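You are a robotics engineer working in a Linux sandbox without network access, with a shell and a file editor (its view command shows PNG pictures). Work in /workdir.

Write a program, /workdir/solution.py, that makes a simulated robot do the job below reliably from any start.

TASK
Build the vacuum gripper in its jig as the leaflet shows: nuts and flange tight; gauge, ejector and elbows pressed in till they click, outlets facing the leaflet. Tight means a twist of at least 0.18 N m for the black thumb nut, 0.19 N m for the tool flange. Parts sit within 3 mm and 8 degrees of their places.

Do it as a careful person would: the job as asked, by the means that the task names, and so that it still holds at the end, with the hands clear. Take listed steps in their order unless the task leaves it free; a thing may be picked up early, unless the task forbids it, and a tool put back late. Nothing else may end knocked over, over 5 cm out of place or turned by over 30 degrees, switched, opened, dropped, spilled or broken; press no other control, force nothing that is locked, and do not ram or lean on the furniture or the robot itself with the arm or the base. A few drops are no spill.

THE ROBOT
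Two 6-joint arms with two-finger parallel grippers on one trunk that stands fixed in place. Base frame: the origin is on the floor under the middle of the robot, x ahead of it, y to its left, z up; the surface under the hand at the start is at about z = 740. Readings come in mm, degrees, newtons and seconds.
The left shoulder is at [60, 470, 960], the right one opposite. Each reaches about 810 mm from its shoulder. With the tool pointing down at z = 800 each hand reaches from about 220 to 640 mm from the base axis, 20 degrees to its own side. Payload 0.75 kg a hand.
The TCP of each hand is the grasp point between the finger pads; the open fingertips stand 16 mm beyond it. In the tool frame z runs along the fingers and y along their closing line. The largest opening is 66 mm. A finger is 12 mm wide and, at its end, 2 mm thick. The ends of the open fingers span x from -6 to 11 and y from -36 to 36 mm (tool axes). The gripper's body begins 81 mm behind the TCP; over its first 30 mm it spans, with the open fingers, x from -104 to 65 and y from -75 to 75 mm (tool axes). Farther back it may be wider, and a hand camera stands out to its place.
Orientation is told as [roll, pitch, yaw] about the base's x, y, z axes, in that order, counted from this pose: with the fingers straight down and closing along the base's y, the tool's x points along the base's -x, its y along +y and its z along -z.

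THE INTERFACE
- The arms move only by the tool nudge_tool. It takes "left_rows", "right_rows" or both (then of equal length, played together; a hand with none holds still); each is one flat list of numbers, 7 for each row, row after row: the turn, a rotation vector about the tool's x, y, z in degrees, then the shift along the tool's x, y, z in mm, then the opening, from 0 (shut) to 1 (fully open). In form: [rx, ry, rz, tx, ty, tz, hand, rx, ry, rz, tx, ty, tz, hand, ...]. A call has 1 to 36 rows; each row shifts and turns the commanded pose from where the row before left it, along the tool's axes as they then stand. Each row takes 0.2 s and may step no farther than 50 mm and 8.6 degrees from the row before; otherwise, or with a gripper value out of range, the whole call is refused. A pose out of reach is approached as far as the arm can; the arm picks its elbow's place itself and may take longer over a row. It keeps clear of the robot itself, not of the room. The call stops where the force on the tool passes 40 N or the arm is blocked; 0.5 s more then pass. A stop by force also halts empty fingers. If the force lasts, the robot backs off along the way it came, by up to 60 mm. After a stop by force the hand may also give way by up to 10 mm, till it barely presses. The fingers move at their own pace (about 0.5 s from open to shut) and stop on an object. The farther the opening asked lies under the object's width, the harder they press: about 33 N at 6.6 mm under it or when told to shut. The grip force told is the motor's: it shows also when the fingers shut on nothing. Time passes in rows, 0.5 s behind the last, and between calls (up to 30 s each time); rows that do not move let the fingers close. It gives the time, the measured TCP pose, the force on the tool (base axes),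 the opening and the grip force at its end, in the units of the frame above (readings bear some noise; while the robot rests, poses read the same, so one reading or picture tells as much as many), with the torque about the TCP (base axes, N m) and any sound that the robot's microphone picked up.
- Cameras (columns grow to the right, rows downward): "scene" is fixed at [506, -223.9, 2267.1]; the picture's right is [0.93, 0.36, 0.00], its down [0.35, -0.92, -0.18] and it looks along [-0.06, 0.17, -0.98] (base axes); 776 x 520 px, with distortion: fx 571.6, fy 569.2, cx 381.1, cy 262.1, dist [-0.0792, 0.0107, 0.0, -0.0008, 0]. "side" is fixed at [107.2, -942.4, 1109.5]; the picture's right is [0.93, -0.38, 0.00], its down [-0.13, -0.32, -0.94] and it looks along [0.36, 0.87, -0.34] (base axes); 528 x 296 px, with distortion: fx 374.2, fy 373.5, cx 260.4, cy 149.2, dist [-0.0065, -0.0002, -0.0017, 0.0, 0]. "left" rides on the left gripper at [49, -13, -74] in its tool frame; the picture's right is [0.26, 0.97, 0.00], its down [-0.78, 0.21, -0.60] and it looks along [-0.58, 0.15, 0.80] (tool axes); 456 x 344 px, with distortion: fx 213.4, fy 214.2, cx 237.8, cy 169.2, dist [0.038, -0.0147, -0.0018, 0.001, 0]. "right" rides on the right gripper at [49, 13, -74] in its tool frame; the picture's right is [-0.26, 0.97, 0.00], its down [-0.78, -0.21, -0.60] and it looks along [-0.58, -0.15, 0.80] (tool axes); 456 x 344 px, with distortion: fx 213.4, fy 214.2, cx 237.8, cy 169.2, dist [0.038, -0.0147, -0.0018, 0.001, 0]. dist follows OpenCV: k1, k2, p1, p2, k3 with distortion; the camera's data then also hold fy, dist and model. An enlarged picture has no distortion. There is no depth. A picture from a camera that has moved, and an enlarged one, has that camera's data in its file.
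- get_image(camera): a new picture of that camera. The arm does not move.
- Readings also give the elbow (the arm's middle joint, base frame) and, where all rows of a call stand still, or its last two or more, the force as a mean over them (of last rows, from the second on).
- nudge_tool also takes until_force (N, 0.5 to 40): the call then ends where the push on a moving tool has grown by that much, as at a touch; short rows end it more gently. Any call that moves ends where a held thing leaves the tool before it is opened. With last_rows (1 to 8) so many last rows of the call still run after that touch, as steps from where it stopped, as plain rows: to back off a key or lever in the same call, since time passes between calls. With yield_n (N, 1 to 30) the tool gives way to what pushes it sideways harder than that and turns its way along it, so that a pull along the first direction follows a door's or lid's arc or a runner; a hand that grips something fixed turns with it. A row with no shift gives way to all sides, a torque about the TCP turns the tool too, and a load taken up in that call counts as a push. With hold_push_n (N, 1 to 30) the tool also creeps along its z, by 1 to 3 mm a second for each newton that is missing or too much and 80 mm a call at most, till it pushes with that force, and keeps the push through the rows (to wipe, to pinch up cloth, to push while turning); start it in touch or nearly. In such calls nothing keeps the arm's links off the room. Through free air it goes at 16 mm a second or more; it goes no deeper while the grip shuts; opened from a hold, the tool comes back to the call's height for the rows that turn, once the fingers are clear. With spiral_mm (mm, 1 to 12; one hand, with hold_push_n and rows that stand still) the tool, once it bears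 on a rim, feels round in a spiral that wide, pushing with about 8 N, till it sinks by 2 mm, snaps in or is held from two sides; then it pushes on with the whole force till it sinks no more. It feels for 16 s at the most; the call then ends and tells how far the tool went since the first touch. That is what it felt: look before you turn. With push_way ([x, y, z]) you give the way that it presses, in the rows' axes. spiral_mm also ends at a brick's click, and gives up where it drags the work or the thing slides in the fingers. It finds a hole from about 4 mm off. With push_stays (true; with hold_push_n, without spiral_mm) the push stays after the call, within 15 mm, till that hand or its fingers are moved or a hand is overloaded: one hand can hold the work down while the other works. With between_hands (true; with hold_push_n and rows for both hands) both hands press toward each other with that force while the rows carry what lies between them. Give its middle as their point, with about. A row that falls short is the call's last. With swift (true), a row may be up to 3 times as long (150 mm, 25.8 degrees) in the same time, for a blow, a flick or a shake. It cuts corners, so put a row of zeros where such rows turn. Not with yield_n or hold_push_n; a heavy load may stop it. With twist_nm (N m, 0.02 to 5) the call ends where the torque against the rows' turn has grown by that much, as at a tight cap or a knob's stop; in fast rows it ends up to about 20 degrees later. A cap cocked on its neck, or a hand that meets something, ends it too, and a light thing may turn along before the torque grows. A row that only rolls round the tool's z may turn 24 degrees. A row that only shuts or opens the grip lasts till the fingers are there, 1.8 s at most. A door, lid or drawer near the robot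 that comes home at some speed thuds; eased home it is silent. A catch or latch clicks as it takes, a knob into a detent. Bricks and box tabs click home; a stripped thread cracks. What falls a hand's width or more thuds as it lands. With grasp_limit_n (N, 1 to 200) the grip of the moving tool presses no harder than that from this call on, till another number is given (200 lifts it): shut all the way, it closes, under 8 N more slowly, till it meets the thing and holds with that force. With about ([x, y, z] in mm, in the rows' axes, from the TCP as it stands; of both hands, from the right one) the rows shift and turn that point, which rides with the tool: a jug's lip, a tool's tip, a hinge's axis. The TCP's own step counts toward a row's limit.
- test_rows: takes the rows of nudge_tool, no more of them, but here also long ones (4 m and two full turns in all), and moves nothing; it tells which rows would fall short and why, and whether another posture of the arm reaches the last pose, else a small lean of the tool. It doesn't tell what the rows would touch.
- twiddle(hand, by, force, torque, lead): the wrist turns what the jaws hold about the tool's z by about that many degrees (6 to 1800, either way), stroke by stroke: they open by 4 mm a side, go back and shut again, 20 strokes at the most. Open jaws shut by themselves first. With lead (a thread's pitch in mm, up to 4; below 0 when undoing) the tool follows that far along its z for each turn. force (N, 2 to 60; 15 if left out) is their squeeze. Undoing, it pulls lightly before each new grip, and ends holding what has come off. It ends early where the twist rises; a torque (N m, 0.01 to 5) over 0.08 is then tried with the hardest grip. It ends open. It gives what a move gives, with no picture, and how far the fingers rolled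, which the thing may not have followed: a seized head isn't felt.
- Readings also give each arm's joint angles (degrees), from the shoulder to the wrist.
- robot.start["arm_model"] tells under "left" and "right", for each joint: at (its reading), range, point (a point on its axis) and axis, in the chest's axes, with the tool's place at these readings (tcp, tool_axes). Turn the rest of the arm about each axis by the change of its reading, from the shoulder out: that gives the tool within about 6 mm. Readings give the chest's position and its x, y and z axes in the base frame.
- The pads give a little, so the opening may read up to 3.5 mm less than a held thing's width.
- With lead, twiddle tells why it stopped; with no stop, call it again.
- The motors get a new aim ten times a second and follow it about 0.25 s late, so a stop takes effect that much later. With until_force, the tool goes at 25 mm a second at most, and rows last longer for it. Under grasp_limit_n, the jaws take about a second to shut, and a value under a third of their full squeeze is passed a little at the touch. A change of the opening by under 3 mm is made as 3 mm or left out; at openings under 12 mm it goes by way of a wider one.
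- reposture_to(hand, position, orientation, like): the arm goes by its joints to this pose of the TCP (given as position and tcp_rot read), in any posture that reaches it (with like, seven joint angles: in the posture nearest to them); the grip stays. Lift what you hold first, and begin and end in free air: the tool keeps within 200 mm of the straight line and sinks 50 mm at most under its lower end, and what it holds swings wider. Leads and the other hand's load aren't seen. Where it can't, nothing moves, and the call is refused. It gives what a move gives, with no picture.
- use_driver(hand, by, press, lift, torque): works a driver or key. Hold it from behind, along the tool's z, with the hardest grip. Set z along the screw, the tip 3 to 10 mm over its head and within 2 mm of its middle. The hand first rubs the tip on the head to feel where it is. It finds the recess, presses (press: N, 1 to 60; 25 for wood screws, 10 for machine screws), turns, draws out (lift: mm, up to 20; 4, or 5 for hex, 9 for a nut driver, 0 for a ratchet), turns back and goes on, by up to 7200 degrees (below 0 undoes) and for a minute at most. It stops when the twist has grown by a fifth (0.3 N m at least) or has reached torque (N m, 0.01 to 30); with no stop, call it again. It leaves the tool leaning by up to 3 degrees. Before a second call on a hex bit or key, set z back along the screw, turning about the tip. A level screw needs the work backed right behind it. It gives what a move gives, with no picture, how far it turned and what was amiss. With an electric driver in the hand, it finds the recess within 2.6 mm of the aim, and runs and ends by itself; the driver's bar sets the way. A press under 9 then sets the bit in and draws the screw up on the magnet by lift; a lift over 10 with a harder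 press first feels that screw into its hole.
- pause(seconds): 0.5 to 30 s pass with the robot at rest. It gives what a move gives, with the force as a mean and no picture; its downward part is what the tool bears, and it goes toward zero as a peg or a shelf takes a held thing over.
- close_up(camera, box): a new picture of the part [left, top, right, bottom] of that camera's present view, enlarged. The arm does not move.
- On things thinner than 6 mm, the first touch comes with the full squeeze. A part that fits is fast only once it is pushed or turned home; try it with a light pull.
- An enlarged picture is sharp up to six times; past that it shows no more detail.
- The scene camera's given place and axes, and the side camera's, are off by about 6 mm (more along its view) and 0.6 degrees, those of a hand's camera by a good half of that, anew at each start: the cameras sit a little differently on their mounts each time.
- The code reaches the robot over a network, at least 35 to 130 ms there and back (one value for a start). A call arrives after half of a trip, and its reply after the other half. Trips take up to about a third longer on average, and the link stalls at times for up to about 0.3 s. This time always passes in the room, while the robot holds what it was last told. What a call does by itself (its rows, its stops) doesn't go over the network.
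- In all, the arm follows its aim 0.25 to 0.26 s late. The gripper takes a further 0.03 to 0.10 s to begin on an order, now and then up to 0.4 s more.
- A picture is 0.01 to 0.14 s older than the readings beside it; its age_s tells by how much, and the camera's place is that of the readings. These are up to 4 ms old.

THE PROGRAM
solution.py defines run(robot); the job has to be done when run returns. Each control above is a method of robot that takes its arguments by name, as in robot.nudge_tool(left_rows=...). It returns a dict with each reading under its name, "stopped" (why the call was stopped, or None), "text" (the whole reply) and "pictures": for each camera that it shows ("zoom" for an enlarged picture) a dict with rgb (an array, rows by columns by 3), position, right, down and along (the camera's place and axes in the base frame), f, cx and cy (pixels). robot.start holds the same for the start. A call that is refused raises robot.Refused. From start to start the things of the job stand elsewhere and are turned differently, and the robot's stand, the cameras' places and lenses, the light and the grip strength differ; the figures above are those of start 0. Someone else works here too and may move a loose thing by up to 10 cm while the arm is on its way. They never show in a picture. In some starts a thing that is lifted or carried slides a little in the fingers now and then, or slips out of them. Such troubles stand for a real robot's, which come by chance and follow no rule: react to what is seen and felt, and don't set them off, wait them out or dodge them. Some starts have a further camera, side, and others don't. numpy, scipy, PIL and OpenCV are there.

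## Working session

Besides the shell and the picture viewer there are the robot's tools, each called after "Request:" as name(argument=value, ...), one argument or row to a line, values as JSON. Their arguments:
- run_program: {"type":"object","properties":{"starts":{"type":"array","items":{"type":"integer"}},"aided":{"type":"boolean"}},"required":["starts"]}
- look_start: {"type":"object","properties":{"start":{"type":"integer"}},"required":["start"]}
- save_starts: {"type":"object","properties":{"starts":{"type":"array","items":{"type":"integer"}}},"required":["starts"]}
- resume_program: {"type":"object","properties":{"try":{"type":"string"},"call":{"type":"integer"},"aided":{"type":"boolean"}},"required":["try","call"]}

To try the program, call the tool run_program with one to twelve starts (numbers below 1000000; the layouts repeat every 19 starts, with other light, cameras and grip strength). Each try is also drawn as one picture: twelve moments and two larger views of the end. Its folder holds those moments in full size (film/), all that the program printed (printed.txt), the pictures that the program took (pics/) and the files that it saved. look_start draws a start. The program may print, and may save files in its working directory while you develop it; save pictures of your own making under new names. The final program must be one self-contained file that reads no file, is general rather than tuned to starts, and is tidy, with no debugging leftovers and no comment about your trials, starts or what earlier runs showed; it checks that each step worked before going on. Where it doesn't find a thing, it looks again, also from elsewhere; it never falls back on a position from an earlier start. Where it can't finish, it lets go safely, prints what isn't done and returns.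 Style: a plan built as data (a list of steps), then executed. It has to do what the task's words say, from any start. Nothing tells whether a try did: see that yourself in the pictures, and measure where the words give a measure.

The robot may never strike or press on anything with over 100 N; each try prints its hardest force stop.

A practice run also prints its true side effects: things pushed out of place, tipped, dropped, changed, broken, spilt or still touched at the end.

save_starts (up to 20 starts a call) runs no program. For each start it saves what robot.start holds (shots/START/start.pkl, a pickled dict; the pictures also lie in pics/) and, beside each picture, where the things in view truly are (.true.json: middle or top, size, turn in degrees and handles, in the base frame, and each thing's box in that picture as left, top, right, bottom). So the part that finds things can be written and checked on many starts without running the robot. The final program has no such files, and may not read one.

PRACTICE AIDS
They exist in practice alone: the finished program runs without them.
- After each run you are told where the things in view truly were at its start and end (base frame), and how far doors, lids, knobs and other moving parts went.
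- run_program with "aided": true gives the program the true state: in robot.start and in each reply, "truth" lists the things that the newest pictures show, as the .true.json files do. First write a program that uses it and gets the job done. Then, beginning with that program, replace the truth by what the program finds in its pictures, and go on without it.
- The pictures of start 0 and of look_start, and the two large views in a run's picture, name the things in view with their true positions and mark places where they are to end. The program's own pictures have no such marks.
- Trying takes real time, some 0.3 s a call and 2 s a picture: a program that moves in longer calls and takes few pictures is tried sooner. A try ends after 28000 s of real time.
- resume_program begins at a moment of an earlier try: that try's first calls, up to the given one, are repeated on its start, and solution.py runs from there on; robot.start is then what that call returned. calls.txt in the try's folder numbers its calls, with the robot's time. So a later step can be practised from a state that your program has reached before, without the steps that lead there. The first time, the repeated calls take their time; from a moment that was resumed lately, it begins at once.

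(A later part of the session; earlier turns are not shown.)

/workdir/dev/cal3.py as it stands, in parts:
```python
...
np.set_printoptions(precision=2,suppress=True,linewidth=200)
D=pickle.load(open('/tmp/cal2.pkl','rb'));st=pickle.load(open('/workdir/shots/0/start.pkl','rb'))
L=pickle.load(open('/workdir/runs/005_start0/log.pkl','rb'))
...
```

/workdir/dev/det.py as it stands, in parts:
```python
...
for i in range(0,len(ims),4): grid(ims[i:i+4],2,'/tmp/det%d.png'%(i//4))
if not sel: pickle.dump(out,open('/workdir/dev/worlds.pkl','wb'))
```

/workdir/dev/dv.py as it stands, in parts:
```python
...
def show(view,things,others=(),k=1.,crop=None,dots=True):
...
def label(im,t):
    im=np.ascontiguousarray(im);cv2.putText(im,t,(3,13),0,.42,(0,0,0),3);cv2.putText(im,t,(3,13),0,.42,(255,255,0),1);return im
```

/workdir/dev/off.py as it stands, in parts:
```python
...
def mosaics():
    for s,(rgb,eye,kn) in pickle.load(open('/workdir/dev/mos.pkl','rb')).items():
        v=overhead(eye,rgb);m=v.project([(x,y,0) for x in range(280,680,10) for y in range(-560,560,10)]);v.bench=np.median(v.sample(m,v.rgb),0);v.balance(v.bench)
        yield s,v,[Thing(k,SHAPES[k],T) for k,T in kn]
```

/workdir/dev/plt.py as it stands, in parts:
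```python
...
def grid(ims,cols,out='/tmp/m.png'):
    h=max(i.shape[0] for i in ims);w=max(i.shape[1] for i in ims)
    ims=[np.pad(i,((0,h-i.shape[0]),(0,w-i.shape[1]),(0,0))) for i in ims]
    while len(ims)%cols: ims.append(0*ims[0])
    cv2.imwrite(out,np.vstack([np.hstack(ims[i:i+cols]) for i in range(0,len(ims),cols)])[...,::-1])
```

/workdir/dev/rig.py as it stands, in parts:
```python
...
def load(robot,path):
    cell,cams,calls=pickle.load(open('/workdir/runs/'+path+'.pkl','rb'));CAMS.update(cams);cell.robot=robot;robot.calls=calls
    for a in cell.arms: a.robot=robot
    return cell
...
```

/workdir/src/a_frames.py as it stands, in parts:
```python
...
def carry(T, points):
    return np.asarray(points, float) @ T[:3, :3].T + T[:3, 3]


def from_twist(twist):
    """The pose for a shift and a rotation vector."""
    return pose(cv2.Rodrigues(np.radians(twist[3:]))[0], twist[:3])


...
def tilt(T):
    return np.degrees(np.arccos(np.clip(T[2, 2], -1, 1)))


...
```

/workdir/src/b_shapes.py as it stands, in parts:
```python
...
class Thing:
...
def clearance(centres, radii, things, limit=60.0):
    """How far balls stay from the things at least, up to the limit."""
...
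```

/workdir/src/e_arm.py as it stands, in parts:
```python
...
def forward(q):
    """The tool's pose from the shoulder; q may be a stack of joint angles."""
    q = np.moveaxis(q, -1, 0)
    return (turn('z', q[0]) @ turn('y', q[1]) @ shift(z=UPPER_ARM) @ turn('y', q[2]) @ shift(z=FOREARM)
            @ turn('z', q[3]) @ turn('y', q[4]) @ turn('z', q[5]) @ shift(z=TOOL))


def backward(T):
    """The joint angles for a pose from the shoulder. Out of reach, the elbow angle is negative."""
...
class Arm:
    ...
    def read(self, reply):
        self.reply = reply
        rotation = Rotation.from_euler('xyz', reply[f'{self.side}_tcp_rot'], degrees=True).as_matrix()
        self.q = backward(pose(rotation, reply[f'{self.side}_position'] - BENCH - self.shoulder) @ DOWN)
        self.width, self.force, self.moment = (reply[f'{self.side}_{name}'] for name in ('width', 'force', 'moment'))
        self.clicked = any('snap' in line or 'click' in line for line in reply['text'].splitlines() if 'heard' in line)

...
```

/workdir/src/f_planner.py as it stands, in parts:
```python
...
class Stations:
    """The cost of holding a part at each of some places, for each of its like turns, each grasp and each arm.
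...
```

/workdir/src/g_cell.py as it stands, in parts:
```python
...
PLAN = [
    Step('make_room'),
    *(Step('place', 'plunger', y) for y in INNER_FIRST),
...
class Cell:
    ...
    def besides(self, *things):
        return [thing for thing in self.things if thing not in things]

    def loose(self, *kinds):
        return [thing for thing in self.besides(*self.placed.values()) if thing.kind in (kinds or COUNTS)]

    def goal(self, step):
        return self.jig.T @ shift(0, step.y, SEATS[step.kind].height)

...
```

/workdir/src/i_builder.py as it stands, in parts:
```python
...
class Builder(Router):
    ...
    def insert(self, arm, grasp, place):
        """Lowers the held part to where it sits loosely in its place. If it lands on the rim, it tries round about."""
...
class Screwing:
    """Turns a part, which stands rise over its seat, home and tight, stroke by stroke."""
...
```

```bash
cd /workdir; cat > dev/dry.py <<'E'
import sys,os;sys.path.insert(0,'/workdir/dev')
os.environ['OMP_NUM_THREADS']=os.environ['OPENBLAS_NUM_THREADS']='1'
import dv,traceback
from off import *
W=pickle.load(open('/workdir/dev/worlds.pkl','rb'))
class Fake:
    def __init__(s):
        s.start=pickle.load(open('/workdir/shots/0/start.pkl','rb'));s.calls=0;s.rows=0
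        s.arms={k:Arm(s,k) for k in('left','right')};s.q={k:a.q for k,a in s.arms.items()};s.cmd={k:forward(a.q-SAG) for k,a in s.arms.items()};s.w={'left':66,'right':66};s.hold=0
    def nudge_tool(s,**k):
        s.calls+=1;r=dict(s.start);r['stopped']=None;r['text']='heard: snap'
        for side,a in s.arms.items():
            rows=np.reshape(k.get(side+'_rows',[]),(-1,7));s.rows+=len(rows)
            assert len(rows)<=36,len(rows)
            for row in rows:
                s.cmd[side]=s.cmd[side]@from_twist(np.r_[row[3:6],row[:3]]);c=backward(s.cmd[side])+SAG
                if c[2]<0: print('   !! OUT OF REACH');continue
                s.q[side]=np.clip(s.q[side],c-PLAY,c+PLAY);s.w[side]=row[6]*66 or s.hold
            T=forward(s.q[side])@inverse(DOWN);r[side+'_position']=T[:3,3]+BENCH+a.shoulder;r[side+'_tcp_rot']=Rotation.from_matrix(T[:3,:3]).as_euler('xyz',degrees=True);r[side+'_width']=s.w[side]
        return r
def lean(h): return round(180-tilt(h))
class Dry(Builder):
    def measure(s,*a): pass
    def inspect(s,*a): pass
    def locate(s,arm,g): return g
    def confirm(s,*a): return 0
    def reach_for(s,arm,part,grasp,search):
        s.robot.hold=grasp.width-1.4;s.note.append('%s%d'%(arm.side[0].upper(),lean(part.T@grasp.hand)));super().reach_for(arm,part,grasp,search)
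    def route(s,*a,**k):
        r=super().route(*a,**k);s.cost=r[0];return r
    def transfer(s,part,hop):
        s.note.append('[%s %.1f'%(part.kind[:2] if s.step.action=='make_room' or part.kind!=s.step.kind else '',s.cost));s.hops+=1;r=super().transfer(part,hop)
        s.note.append(('' if hop.last else '>%d,%d%s'%(*hop.end[:2,3],'P' if hop.end[2,3]>60 else ''))+']');return r
    def pull(s,bar,hop): s.note.append('pull %d '%(hop.end-hop.start)[1,3]);super().pull(bar,hop)
def srun(s,first,last): B.note.append('%s%d/%d'%(s.arm.side[0].upper(),lean(s.grasp.hand),first-last))
dv.Screwing.run=srun
for L in [int(a) for a in sys.argv[1:]]:
    t0=time.time();rb=Fake();B=Dry(rb);B.things=[Thing(k,SHAPES[k],T) for k,T in W[L][0]];B.jig=B.things[0];B.near_edge=W[L][1];B.hops=0;out=[]
    B.use(None)
    for step in PLAN:
        B.note=[];B.step=step;t1=time.time()
        try: getattr(B,step.action)(step)
        except Trouble as e:
            print(L,'TROUBLE',step,e,''.join(B.note),traceback.extract_tb(e.__traceback__)[-2].name);
            for a in B.arms:
                if a.load: B.things.append(a.load);a.load=None
            if step.action=='place':
                p=B.loose(step.kind)[0];p.T=B.goal(step);B.placed[step]=p
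        out.append((step.kind[:2] if step.action=='place' else step.action[0]+':')+''.join(B.note).replace('[ ','[')+('(%ds)'%(time.time()-t1) if time.time()-t1>15 else ''))
    print(L,'hops',B.hops,'calls',rb.calls,'cpu %.0f'%(time.time()-t0),' '.join(out),flush=True)
E
timeout 550 python3 dev/dry.py 0 > /tmp/d0.txt 2>&1 & timeout 550 python3 dev/dry.py 11 > /tmp/d1.txt 2>&1; wait; cat /tmp/d0.txt /tmp/d1.txt
```

```text
0 hops 21 calls 675 cpu 16 m: pl[0.1L12] pl[0.0L0] pl[0.6L33] pl[0.6L33] sp[0.8L12] sp[0.5L0] sp[1.4L33] sp[0.5L0] ba[0.9L33] nu[0.2L12] t:L12/160 nu[0.7L33] t:L0/325 nu[0.0R0] t:R0/325 nu[2.9R12>294,-90][0.1L12] t:L0/325 fl[0.1L12] t:L0/325 ga[2.4R45] p:L0 ej[5.9R22>593,-115][1.8R34] p:R12 el[1.9L34] p:L12 el[6.7R34>436,-123P][0.1R0] p:R12
11 TROUBLE place the bar at +0 mm no hand can take the bar to its place [fl 5.2R22>326,90] <module>
11 TROUBLE place the elbow at +177 mm no clear way [ 6.2R22 bring
11 TROUBLE place the elbow at -177 mm no hand can take the elbow to its place  <module>
11 hops 19 calls 617 cpu 20 m: pl[0.6L33] pl[0.1L12] pl[1.5L45] pl[0.6L33] sp[0.7R12] sp[0.7L12] sp[2.6L45] sp[1.1L22] ba[fl 5.2R22>326,90] nu[0.1R12] t:R12/195 nu[0.4L22] t:L12/185 nu[0.0R0] t:R0/325 nu[2.9R12>326,0][0.0L0] t:L0/325 fl[0.2R22] t:R22/130 ga[4.6R34] p:L12 ej[6.4R34>459,-91P][0.1R0] p:R0 el[6.2R22 p:L0 el p:R0
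```

```bash
cd /workdir; cat > dev/dryall.sh <<'E'
cd /workdir
timeout 560 python3 dev/dry.py 0 2 4 6 8 10 12 14 16 18 > /tmp/d0.txt 2>&1 & timeout 560 python3 dev/dry.py 1 3 5 7 9 11 13 15 17 > /tmp/d1.txt 2>&1; wait; cat /tmp/d0.txt /tmp/d1.txt | sort -n -s -k1,1
E
bash dev/dryall.sh
```

```text
0 hops 21 calls 675 cpu 12 m: pl[0.1L12] pl[0.0L0] pl[0.6L33] pl[0.6L33] sp[0.8L12] sp[0.5L0] sp[1.4L33] sp[0.5L0] ba[0.9L33] nu[0.2L12] t:L12/160 nu[0.7L33] t:L0/325 nu[0.0R0] t:R0/325 nu[2.9R12>294,-90][0.1L12] t:L0/325 fl[0.1L12] t:L0/325 ga[2.4R45] p:L0 ej[5.9R22>593,-115][1.8R34] p:R12 el[1.9L34] p:L12 el[6.7R34>436,-123P][0.1R0] p:R12
1 hops 24 calls 758 cpu 22 m:[sp 4.0L12>422,225] pl[0.0R0] pl[0.2L22] pl[0.3R22] pl[0.0L0] sp[1.0R22] sp[1.0L22] sp[3.2L0>294,0][0.5R0] sp[0.6L0] ba[3.2L45] nu[0.0R0] t:R0/325 nu[0.1R12] t:R12/170 nu[0.0R0] t:R0/325 nu[0.6R33] t:L0/325 fl[0.1R12] t:R0/325 ga[0.2R22] p:L12 ej[10.0R0>313,-101][6.5R34>433,-149P][0.0R0] p:R0 el[7.3R12>302,-154][1.8L34] p:L12 el[5.4R0>558,-206][1.8R34] p:R12
2 TROUBLE place the elbow at -177 mm no hand can take the elbow to its place  <module>
2 hops 20 calls 645 cpu 16 m: pl[0.1L12] pl[0.0L0] pl[0.6L33] pl[0.0L0] sp[0.8L12] sp[0.5L0] sp[1.4L33] sp[0.5L0] ba[1.2L33] nu[0.1L12] t:L12/160 nu[0.1L12] t:L0/325 nu[0.0R0] t:R0/325 nu[2.7R0>294,0][0.0L0] t:L0/325 fl[0.4L22] t:L0/325 ga[2.4R45] p:L0 ej[7.4R34>433,-37P][1.0R0] p:R12 el[5.3R0>302,-154][1.8L34] p:L12 el p:R0
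3 hops 24 calls 746 cpu 54 m: pl[0.1L0] pl[0.0L0] pl[0.3L22] pl[0.1L12] sp[0.6L0] sp[0.5L0] sp[1.1L22] sp[0.5L0] ba[0.8L33] nu[0.1L12] t:L0/325 nu[1.8R33] t:L0/325 nu[0.1R12] t:R0/325 nu[2.8R12>262,90][0.0L0] t:L0/325 fl[0.7R33] t:L0/325 ga[4.7R12>262,90][0.0L0] p:L0 ej[9.1L0>593,250][5.8L58](15s) p:R22 el[5.1R0>259,-20][1.8L34] p:L12 el[10.7R12>245,57][6.4R34>425,-87P][0.1R0](22s) p:R12
4 TROUBLE place the elbow at -177 mm no clear way [ 13.1R33 bring
4 TROUBLE press the elbow at -177 mm no clear way R0 reach_for
4 hops 21 calls 644 cpu 31 m: pl[0.1L12] pl[0.0L0] pl[0.6L33] pl[0.0L0] sp[0.8L12] sp[0.5L0] sp[1.2R22] sp[0.8L12] ba[3.0L45] nu[0.1R12] t:L12/175 nu[0.1L12] t:L0/325 nu[0.1R12] t:R0/325 nu[2.8R12>294,45][0.0L0] t:L0/325 fl[0.3R22] t:L0/320 ga[0.1L12] p:L0 ej[5.2R0>261,67][1.8R34] p:R12 el[5.7R0>259,24][1.8L34] p:L12 el[13.1R33 p:R0
5 hops 23 calls 717 cpu 33 m:[ej 10.7L22>453,427] pl[0.0L0] pl[0.0L0] pl[0.0L0] pl[0.2L12] sp[0.5L0] sp[0.5L0] sp[0.6L0] sp[0.7L12] ba[1.7L0] nu[0.5L22] t:L0/325 nu[0.7L33] t:L0/325 nu[0.1R12] t:L0/325 nu[3.0R12>262,45][0.0L0] t:L0/325 fl[0.0L0] t:L0/325 ga[0.2L12] p:L0 ej[6.0L58] p:L0 el[5.8L22>515,159][1.8L34] p:L12 el[10.0R0>573,-296][6.4R34>369,-25P][0.1R0] p:R12
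6 hops 23 calls 758 cpu 16 m: pl[0.2R22] pl[0.1L12] pl[1.7L56] pl[0.0L0] sp[1.4L33] sp[1.0L12] sp[3.2L45] sp[1.3L33] bapull 149 L22[0.7L22] nu[0.2R22] t:R12/120 nu[0.7R33] t:L12/140 nu[0.0R0] t:R0/325 nu[3.1R22>358,45][0.0L0] t:L0/325 fl[0.4R22] t:L33/125 ga[1.9R45] p:L12 ej[8.9R34>489,-84P][1.6R0] p:R12 el[5.1R0>338,16][1.8L34] p:L12 el[9.8R0>309,12][6.6R34>489,-171P][0.3R0] p:R12
7 hops 24 calls 769 cpu 29 m: pl[0.1L12] pl[0.0L0] pl[0.6L33] pl[0.0L0] sp[0.8L12] sp[0.5L0] sp[1.4L33] sp[0.8L12] bapull 199 L22[0.1L12] nu[0.1L12] t:L12/155 nu[0.1L12] t:L0/325 nu[0.1R12] t:R0/325 nu[3.0R22>294,45][0.0L0] t:L0/325 fl[0.4R22] t:L0/325 ga[2.2R45] p:L0 ej[11.0R22>614,-202][7.1R34>430,-40P][0.8R0] p:R12 el[6.6R0>302,-154][1.8L34] p:L12 el[11.9R12>277,-122][6.5R34>430,-127P][0.1R0] p:R12
8 TROUBLE place the ejector at -90 mm no clear way [el 12.3R33 bring
8 TROUBLE place the elbow at -177 mm no hand can take the elbow to its place  <module>
8 hops 20 calls 627 cpu 23 m: pl[0.0L0] pl[0.0L0] pl[0.2L22] pl[0.1L12] sp[0.5L0] sp[0.6L0] sp[1.0L22] sp[0.9L12] ba[0.0L0] nu[0.1L12] t:L0/325 nu[2.8R45] t:L0/325 nu[0.1R12] t:R12/180 nu[3.5R33>294,135][0.0L0] t:L0/325 fl[0.0L0] t:L0/325 ga[7.2R47>294,90][0.0L0] p:L0 ej[el 12.3R33 p:L12 el[5.2R0>302,-154][1.8L34] p:L12 el p:R12
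9 hops 22 calls 722 cpu 22 m: pl[0.2L22] pl[0.1L12] pl[1.0L45] pl[0.0L0] sp[1.1L22] sp[0.7L0] sp[1.8L45] sp[2.1L33] bapull 199 L22[0.3L22] nu[0.3L22] t:L22/115 nu[1.6R33] t:L0/325 nu[0.1R12] t:R0/325 nu[3.6R33>358,45][0.0L0] t:L0/325 fl[1.3R45] t:L12/140 ga[0.2L22] p:L0 ej[10.3R20>326,157][6.6L58] p:R22 el[5.1R0>338,16][1.8L34] p:L12 el[7.1R34>480,-129P][0.2R0] p:R12
10 hops 22 calls 702 cpu 41 m: pl[0.2L22] pl[0.0L0] pl[1.0L33] pl[0.1L12] sp[1.0L22] sp[0.5L0] sp[1.6R33] sp[0.7L12] ba[0.6R22] nu[0.0R0] t:R0/325 nu[0.1R12] t:L0/325 nu[0.1R12] t:R0/325 nu[0.8R33] t:L0/325 fl[0.1R12] t:L0/315 ga[0.3R22] p:L0 ej[10.3L0>529,160][5.8L58] p:R0 el[5.6R0>270,-199][2.1L34] p:L12 el[10.6R22>573,-341][6.4R34>373,-184P][0.1R0] p:R12
11 TROUBLE place the bar at +0 mm no hand can take the bar to its place [fl 5.2R22>326,90] <module>
11 TROUBLE place the elbow at +177 mm no clear way [ 6.2R22 bring
11 TROUBLE place the elbow at -177 mm no hand can take the elbow to its place  <module>
11 hops 19 calls 613 cpu 20 m: pl[0.6L33] pl[0.1L12] pl[1.5L45] pl[0.6L33] sp[0.7R12] sp[0.7L12] sp[2.6L45] sp[1.1L22] ba[fl 5.2R22>326,90] nu[0.1R12] t:R12/195 nu[0.4L22] t:L12/185 nu[0.0R0] t:R0/325 nu[2.9R12>326,0][0.0L0] t:L0/325 fl[0.2R22] t:R22/130 ga[4.6R34] p:L12 ej[6.4R34>459,-91P][0.1R0] p:R0 el[6.2R22 p:L0 el p:R0
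12 hops 24 calls 748 cpu 29 m: pl[0.1L12] pl[0.0L0] pl[0.6L33] pl[0.2L22] sp[0.8L12] sp[0.5L0] sp[1.4L33] sp[0.6L0] ba[0.4L22] nu[0.1R12] t:R12/170 nu[0.0L0] t:L0/325 nu[0.0R0] t:R0/325 nu[2.8R12>294,45][0.0L0] t:L0/325 fl[0.3R22] t:L0/320 ga[1.8R33] p:L0 ej[9.8R0>242,56][6.5R34>421,-48P][0.2R0] p:R12 el[5.1R0>259,-20][1.8L34] p:L12 el[10.4R0>245,57][6.4R34>420,-135P][0.1R0] p:R12
13 TROUBLE place the ejector at -90 mm the ejector was handed on too often [el 6.8R34>521,-168P][el 4.8R12>521,-168P][el 4.7R0>521,-168P][el 4.7R12>521,-168P][el 4.7R12>521,-168P][el 4.7R12>521,-168P] <module>
13 hops 27 calls 878 cpu 19 m: pl[0.3R22] pl[0.2L22] pl[3.8L0>390,135][0.9R33] pl[0.1L12] sp[1.1R22] sp[1.0L22] sp[3.5L0>390,45][0.9R12] sp[1.0L22] bapull 149 L22[2.5L33] nu[0.3R22] t:R22/105 nu[0.2L22] t:L22/125 nu[0.1R12] t:R0/315 nu[2.8R12>390,0][0.1L12] t:L0/320 fl[0.6R33] t:L33/100 ga[2.7R45] p:L12 ej[el 6.8R34>521,-168P][el 4.8R12>521,-168P][el 4.7R0>521,-168P][el 4.7R12>521,-168P][el 4.7R12>521,-168P][el 4.7R12>521,-168P] p:R22 el[7.3R12>398,-109][1.8L34] p:L12 el[0.1R12] p:R12
14 TROUBLE place the ejector at -90 mm no clear way [ 9.5R22>261,-22][ 5.9L58 reach_for
14 hops 22 calls 671 cpu 30 m: pl[0.1L12] pl[0.0L0] pl[0.6L33] pl[0.0L0] sp[0.8L12] sp[0.5L0] sp[1.4L33] sp[0.5L0] ba[0.8L33] nu[0.1L12] t:L12/165 nu[0.1L0] t:L0/325 nu[0.0R0] t:R0/325 nu[2.7R12>294,45][0.0L0] t:L0/325 fl[0.3R22] t:L0/325 ga[2.1R45] p:L0 ej[9.5R22>261,-22][5.9L58(15s) p:R12 el[5.1R0>259,-20][1.8L34] p:L12 el[6.4R34>424,-128P][0.1R0] p:R12
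15 hops 24 calls 771 cpu 25 m: pl[0.1L12] pl[0.0L0] pl[0.2R22] pl[0.0L0] sp[0.8L12] sp[0.5L0] sp[1.4L33] sp[0.5L0] bapull 249 L22[0.1L12] nu[0.1L12] t:L12/160 nu[2.7R0>358,0][0.0L0] t:L0/325 nu[0.1R12] t:R12/140 nu[3.2R33>326,90][0.0L0] t:L0/325 fl[1.1R45] t:L0/325 ga[0.3L22] p:L0 ej[9.6R20>326,157][5.9L58] p:L33 el[5.1R0>323,-20][1.8L34] p:L12 el[10.7R0>309,12][7.4R34>477,-81P][1.1R0] p:R12
16 hops 24 calls 741 cpu 38 m: pl[0.1L12] pl[0.0L0] pl[0.6L33] pl[0.0L0] sp[0.8L12] sp[0.5L0] sp[1.4L33] sp[0.5L0] ba[0.1L0] nu[0.1L12] t:L12/175 nu[0.3L22] t:L0/325 nu[0.0R0] t:R0/325 nu[2.7R12>294,45][0.0L0] t:L0/325 fl[0.3R22] t:L0/320 ga[1.9R33] p:L0 ej[11.1R22>239,-134][6.5R34>414,-44P][0.2R0] p:R12 el[6.3R22>302,-64][2.1L34] p:L12 el[11.5R22>616,-249][6.4R34>414,-131P][0.1R0] p:R12
17 hops 22 calls 717 cpu 33 m: pl[0.5R22] pl[0.1L12] pl[1.7L45] pl[0.0L0] sp[0.5R0] sp[0.7L12] sp[2.7L45] sp[0.5L0] ba[0.2R12] nu[0.0R0] t:R0/325 nu[0.1R12] t:L0/315 nu[0.1R0] t:R0/325 nu[1.1R33] t:L0/325 fl[0.1R12] t:R0/325 ga[0.1R12] p:L0 ej[12.9R0>507,-115][6.1R58] p:R0 el[5.7R0>270,-199][1.9L34] p:L12 el[14.0R33>616,-429][6.4R34>371,-233P][0.1R12] p:R12
18 hops 25 calls 786 cpu 41 m: pl[0.1R12] pl[0.1L12] pl[3.1L22>262,-135][0.0R0] pl[0.0L0] sp[1.4R22] sp[0.8L12] sp[3.4L0>262,45][0.5R0] sp[3.5R33] ba[3.0L45] nu[0.1R0] t:R0/325 nu[0.1R12] t:L12/165 nu[0.1R12] t:R0/325 nu[0.6R33] t:L0/325 fl[0.1R12] t:R0/320 ga[0.3R22] p:L12 ej[10.6R0>242,-33][6.3R34>422,-133P][0.0R0] p:R0 el[5.1R0>259,-65][1.8L34] p:L12 el[10.5R12>605,-386][6.4R34>422,-220P][0.1R12](19s) p:R12
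```

```bash
cd /workdir; cat > /tmp/t1.py <<'E'
import sys;sys.argv=['x'];exec(open('/workdir/dev/dry.py').read())
def world(L):
    rb=Fake();B=Dry(rb);B.things=[Thing(k,SHAPES[k],T) for k,T in W[L][0]];B.jig=B.things[0];B.near_edge=W[L][1];B.hops=0;B.note=[];return B
def holds(B,p,things=None):
    S=Stations(p.kind,[p.T],B.arms,B.besides(p) if things is None else things);n0=np.isfinite(S.least[0]).sum(0)
    for _ in range(FOLDS[p.kind]):
      for g in range(len(S.grasps)):
        for a in (0,1):
            if np.isfinite(S.least[0,g,a]): S.confirm(0,g,a)
    return n0,np.isfinite(S.least[0]).sum(0),S.least[0].min(0)
if __name__=='__main__':
  for L in (2,4,8,11,13,17,1):
    B=world(L)
    for p in B.loose('elbow','ejector'):
        gap=clearance(carry(p.T,p.shape.skin),np.zeros(len(p.shape.skin)),[B.jig],90.)
        st=[s for s in PLACINGS if s.kind==p.kind][-1]
        print(L,p.kind,(inverse(B.jig.T)@np.r_[p.middle,1])[:3].round(),'gap %.0f'%gap,'up',p.T[2,:3].round(),*holds(B,p),'route2 %.1f'%B.route([p],st,fewest=2)[0],'route1 %.1f'%B.route([p],st)[0])
E
python3 /tmp/t1.py
cat > /tmp/t2.py <<'E'
import sys;sys.path.insert(0,'/workdir/dev')
from off import *
W=pickle.load(open('dev/worlds.pkl','rb'));ims=[]
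for s,v,kn in mosaics():
    if s%19 in (1,2,4,8,11,13,17):
        th=[Thing(k,SHAPES[k],T) for k,T in W[s%19][0]]
        for p in th:
            if p.kind in('elbow','ejector') and (clearance(carry(p.T,p.shape.skin),np.zeros(len(p.shape.skin)),[th[0]],90.)<15 or s%19==13): ims.append(label(show(v,[p],th,crop=(p.middle,70,330)),str(s%19)))
grid(ims,4,'/tmp/lay.png')
E
python3 /tmp/t2.py
```

```text
2 ejector [ 155. -455.   10.] gap 90 up [-0.  1. -0.] [ 0 25] [ 0 17] [inf 0.3] route2 15.1 route1 15.1
2 elbow [  46. -575.    9.] gap 90 up [-0.  1.  0.] [ 0 32] [ 0 29] [inf 0.3] route2 inf route1 inf
2 elbow [ -19. -204.    9.] gap -3 up [0. 1. 0.] [ 1 35] [0 0] [inf inf] route2 inf route1 inf
4 ejector [-104. -382.   10.] gap 90 up [-0. -1. -0.] [ 0 27] [ 0 17] [ inf 0.38] route2 5.5 route1 5.5
4 elbow [ 130. -302.    9.] gap 90 up [-0.  1.  0.] [ 0 32] [ 0 15] [inf 0.6] route2 inf route1 inf
4 elbow [  45. -191.    9.] gap -4 up [-0.  1.  0.] [ 0 36] [0 2] [inf 2.9] route2 inf route1 inf
8 ejector [  60. -144.   10.] gap -3 up [ 0.  1. -0.] [16 12] [1 1] [2.35 2.15] route2 inf route1 inf
8 elbow [-126. -266.    9.] gap 66 up [-0.  1.  0.] [ 8 40] [ 6 30] [1.34 0.3 ] route2 inf route1 inf
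8 elbow [  -6. -215.    9.] gap -1 up [0. 1. 0.] [10 32] [ 0 19] [ inf 0.96] route2 inf route1 inf
11 ejector [  95. -522.   10.] gap 90 up [-0.  1. -0.] [ 0 19] [ 0 18] [inf 0.3] route2 inf route1 inf
11 elbow [  54. -195.    9.] gap -2 up [-0.  1.  0.] [ 0 24] [ 0 12] [ inf 0.96] route2 inf route1 inf
11 elbow [ -51. -101.    9.] gap -4 up [-0.  1.  0.] [11 37] [ 3 10] [1.28 1.03] route2 inf route1 inf
13 ejector [ 163. -333.   10.] gap 90 up [-0.  1. -0.] [0 4] [0 3] [ inf 0.45] route2 inf route1 inf
13 elbow [ -90. -459.    9.] gap 90 up [-0.  1. -0.] [ 0 33] [ 0 27] [inf 0.4] route2 inf route1 inf
13 elbow [ -46. -101.    9.] gap -3 up [0. 1. 0.] [ 2 25] [0 9] [ inf 1.56] route2 inf route1 inf
17 ejector [-133. -452.   10.] gap 90 up [ 0.  1. -0.] [0 6] [0 1] [inf 3.8] route2 inf route1 inf
17 elbow [ 184. -421.    9.] gap 90 up [-0.  1. -0.] [ 0 38] [ 0 35] [inf 0.3] route2 inf route1 inf
17 elbow [  47. -184.    9.] gap -0 up [-0.  1. -0.] [ 0 33] [0 2] [ inf 3.31] route2 inf route1 inf
1 ejector [ -85. -275.   10.] gap 46 up [-0.  1.  0.] [ 0 24] [ 0 10] [ inf 0.37] route2 inf route1 inf
1 elbow [-104. -401.    9.] gap 90 up [-0. -1. -0.] [ 0 33] [ 0 27] [ inf 0.49] route2 5.6 route1 5.6
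1 elbow [  33. -214.    9.] gap -2 up [-0.  1. -0.] [ 0 33] [ 0 18] [ inf 1.92] route2 inf route1 inf
```

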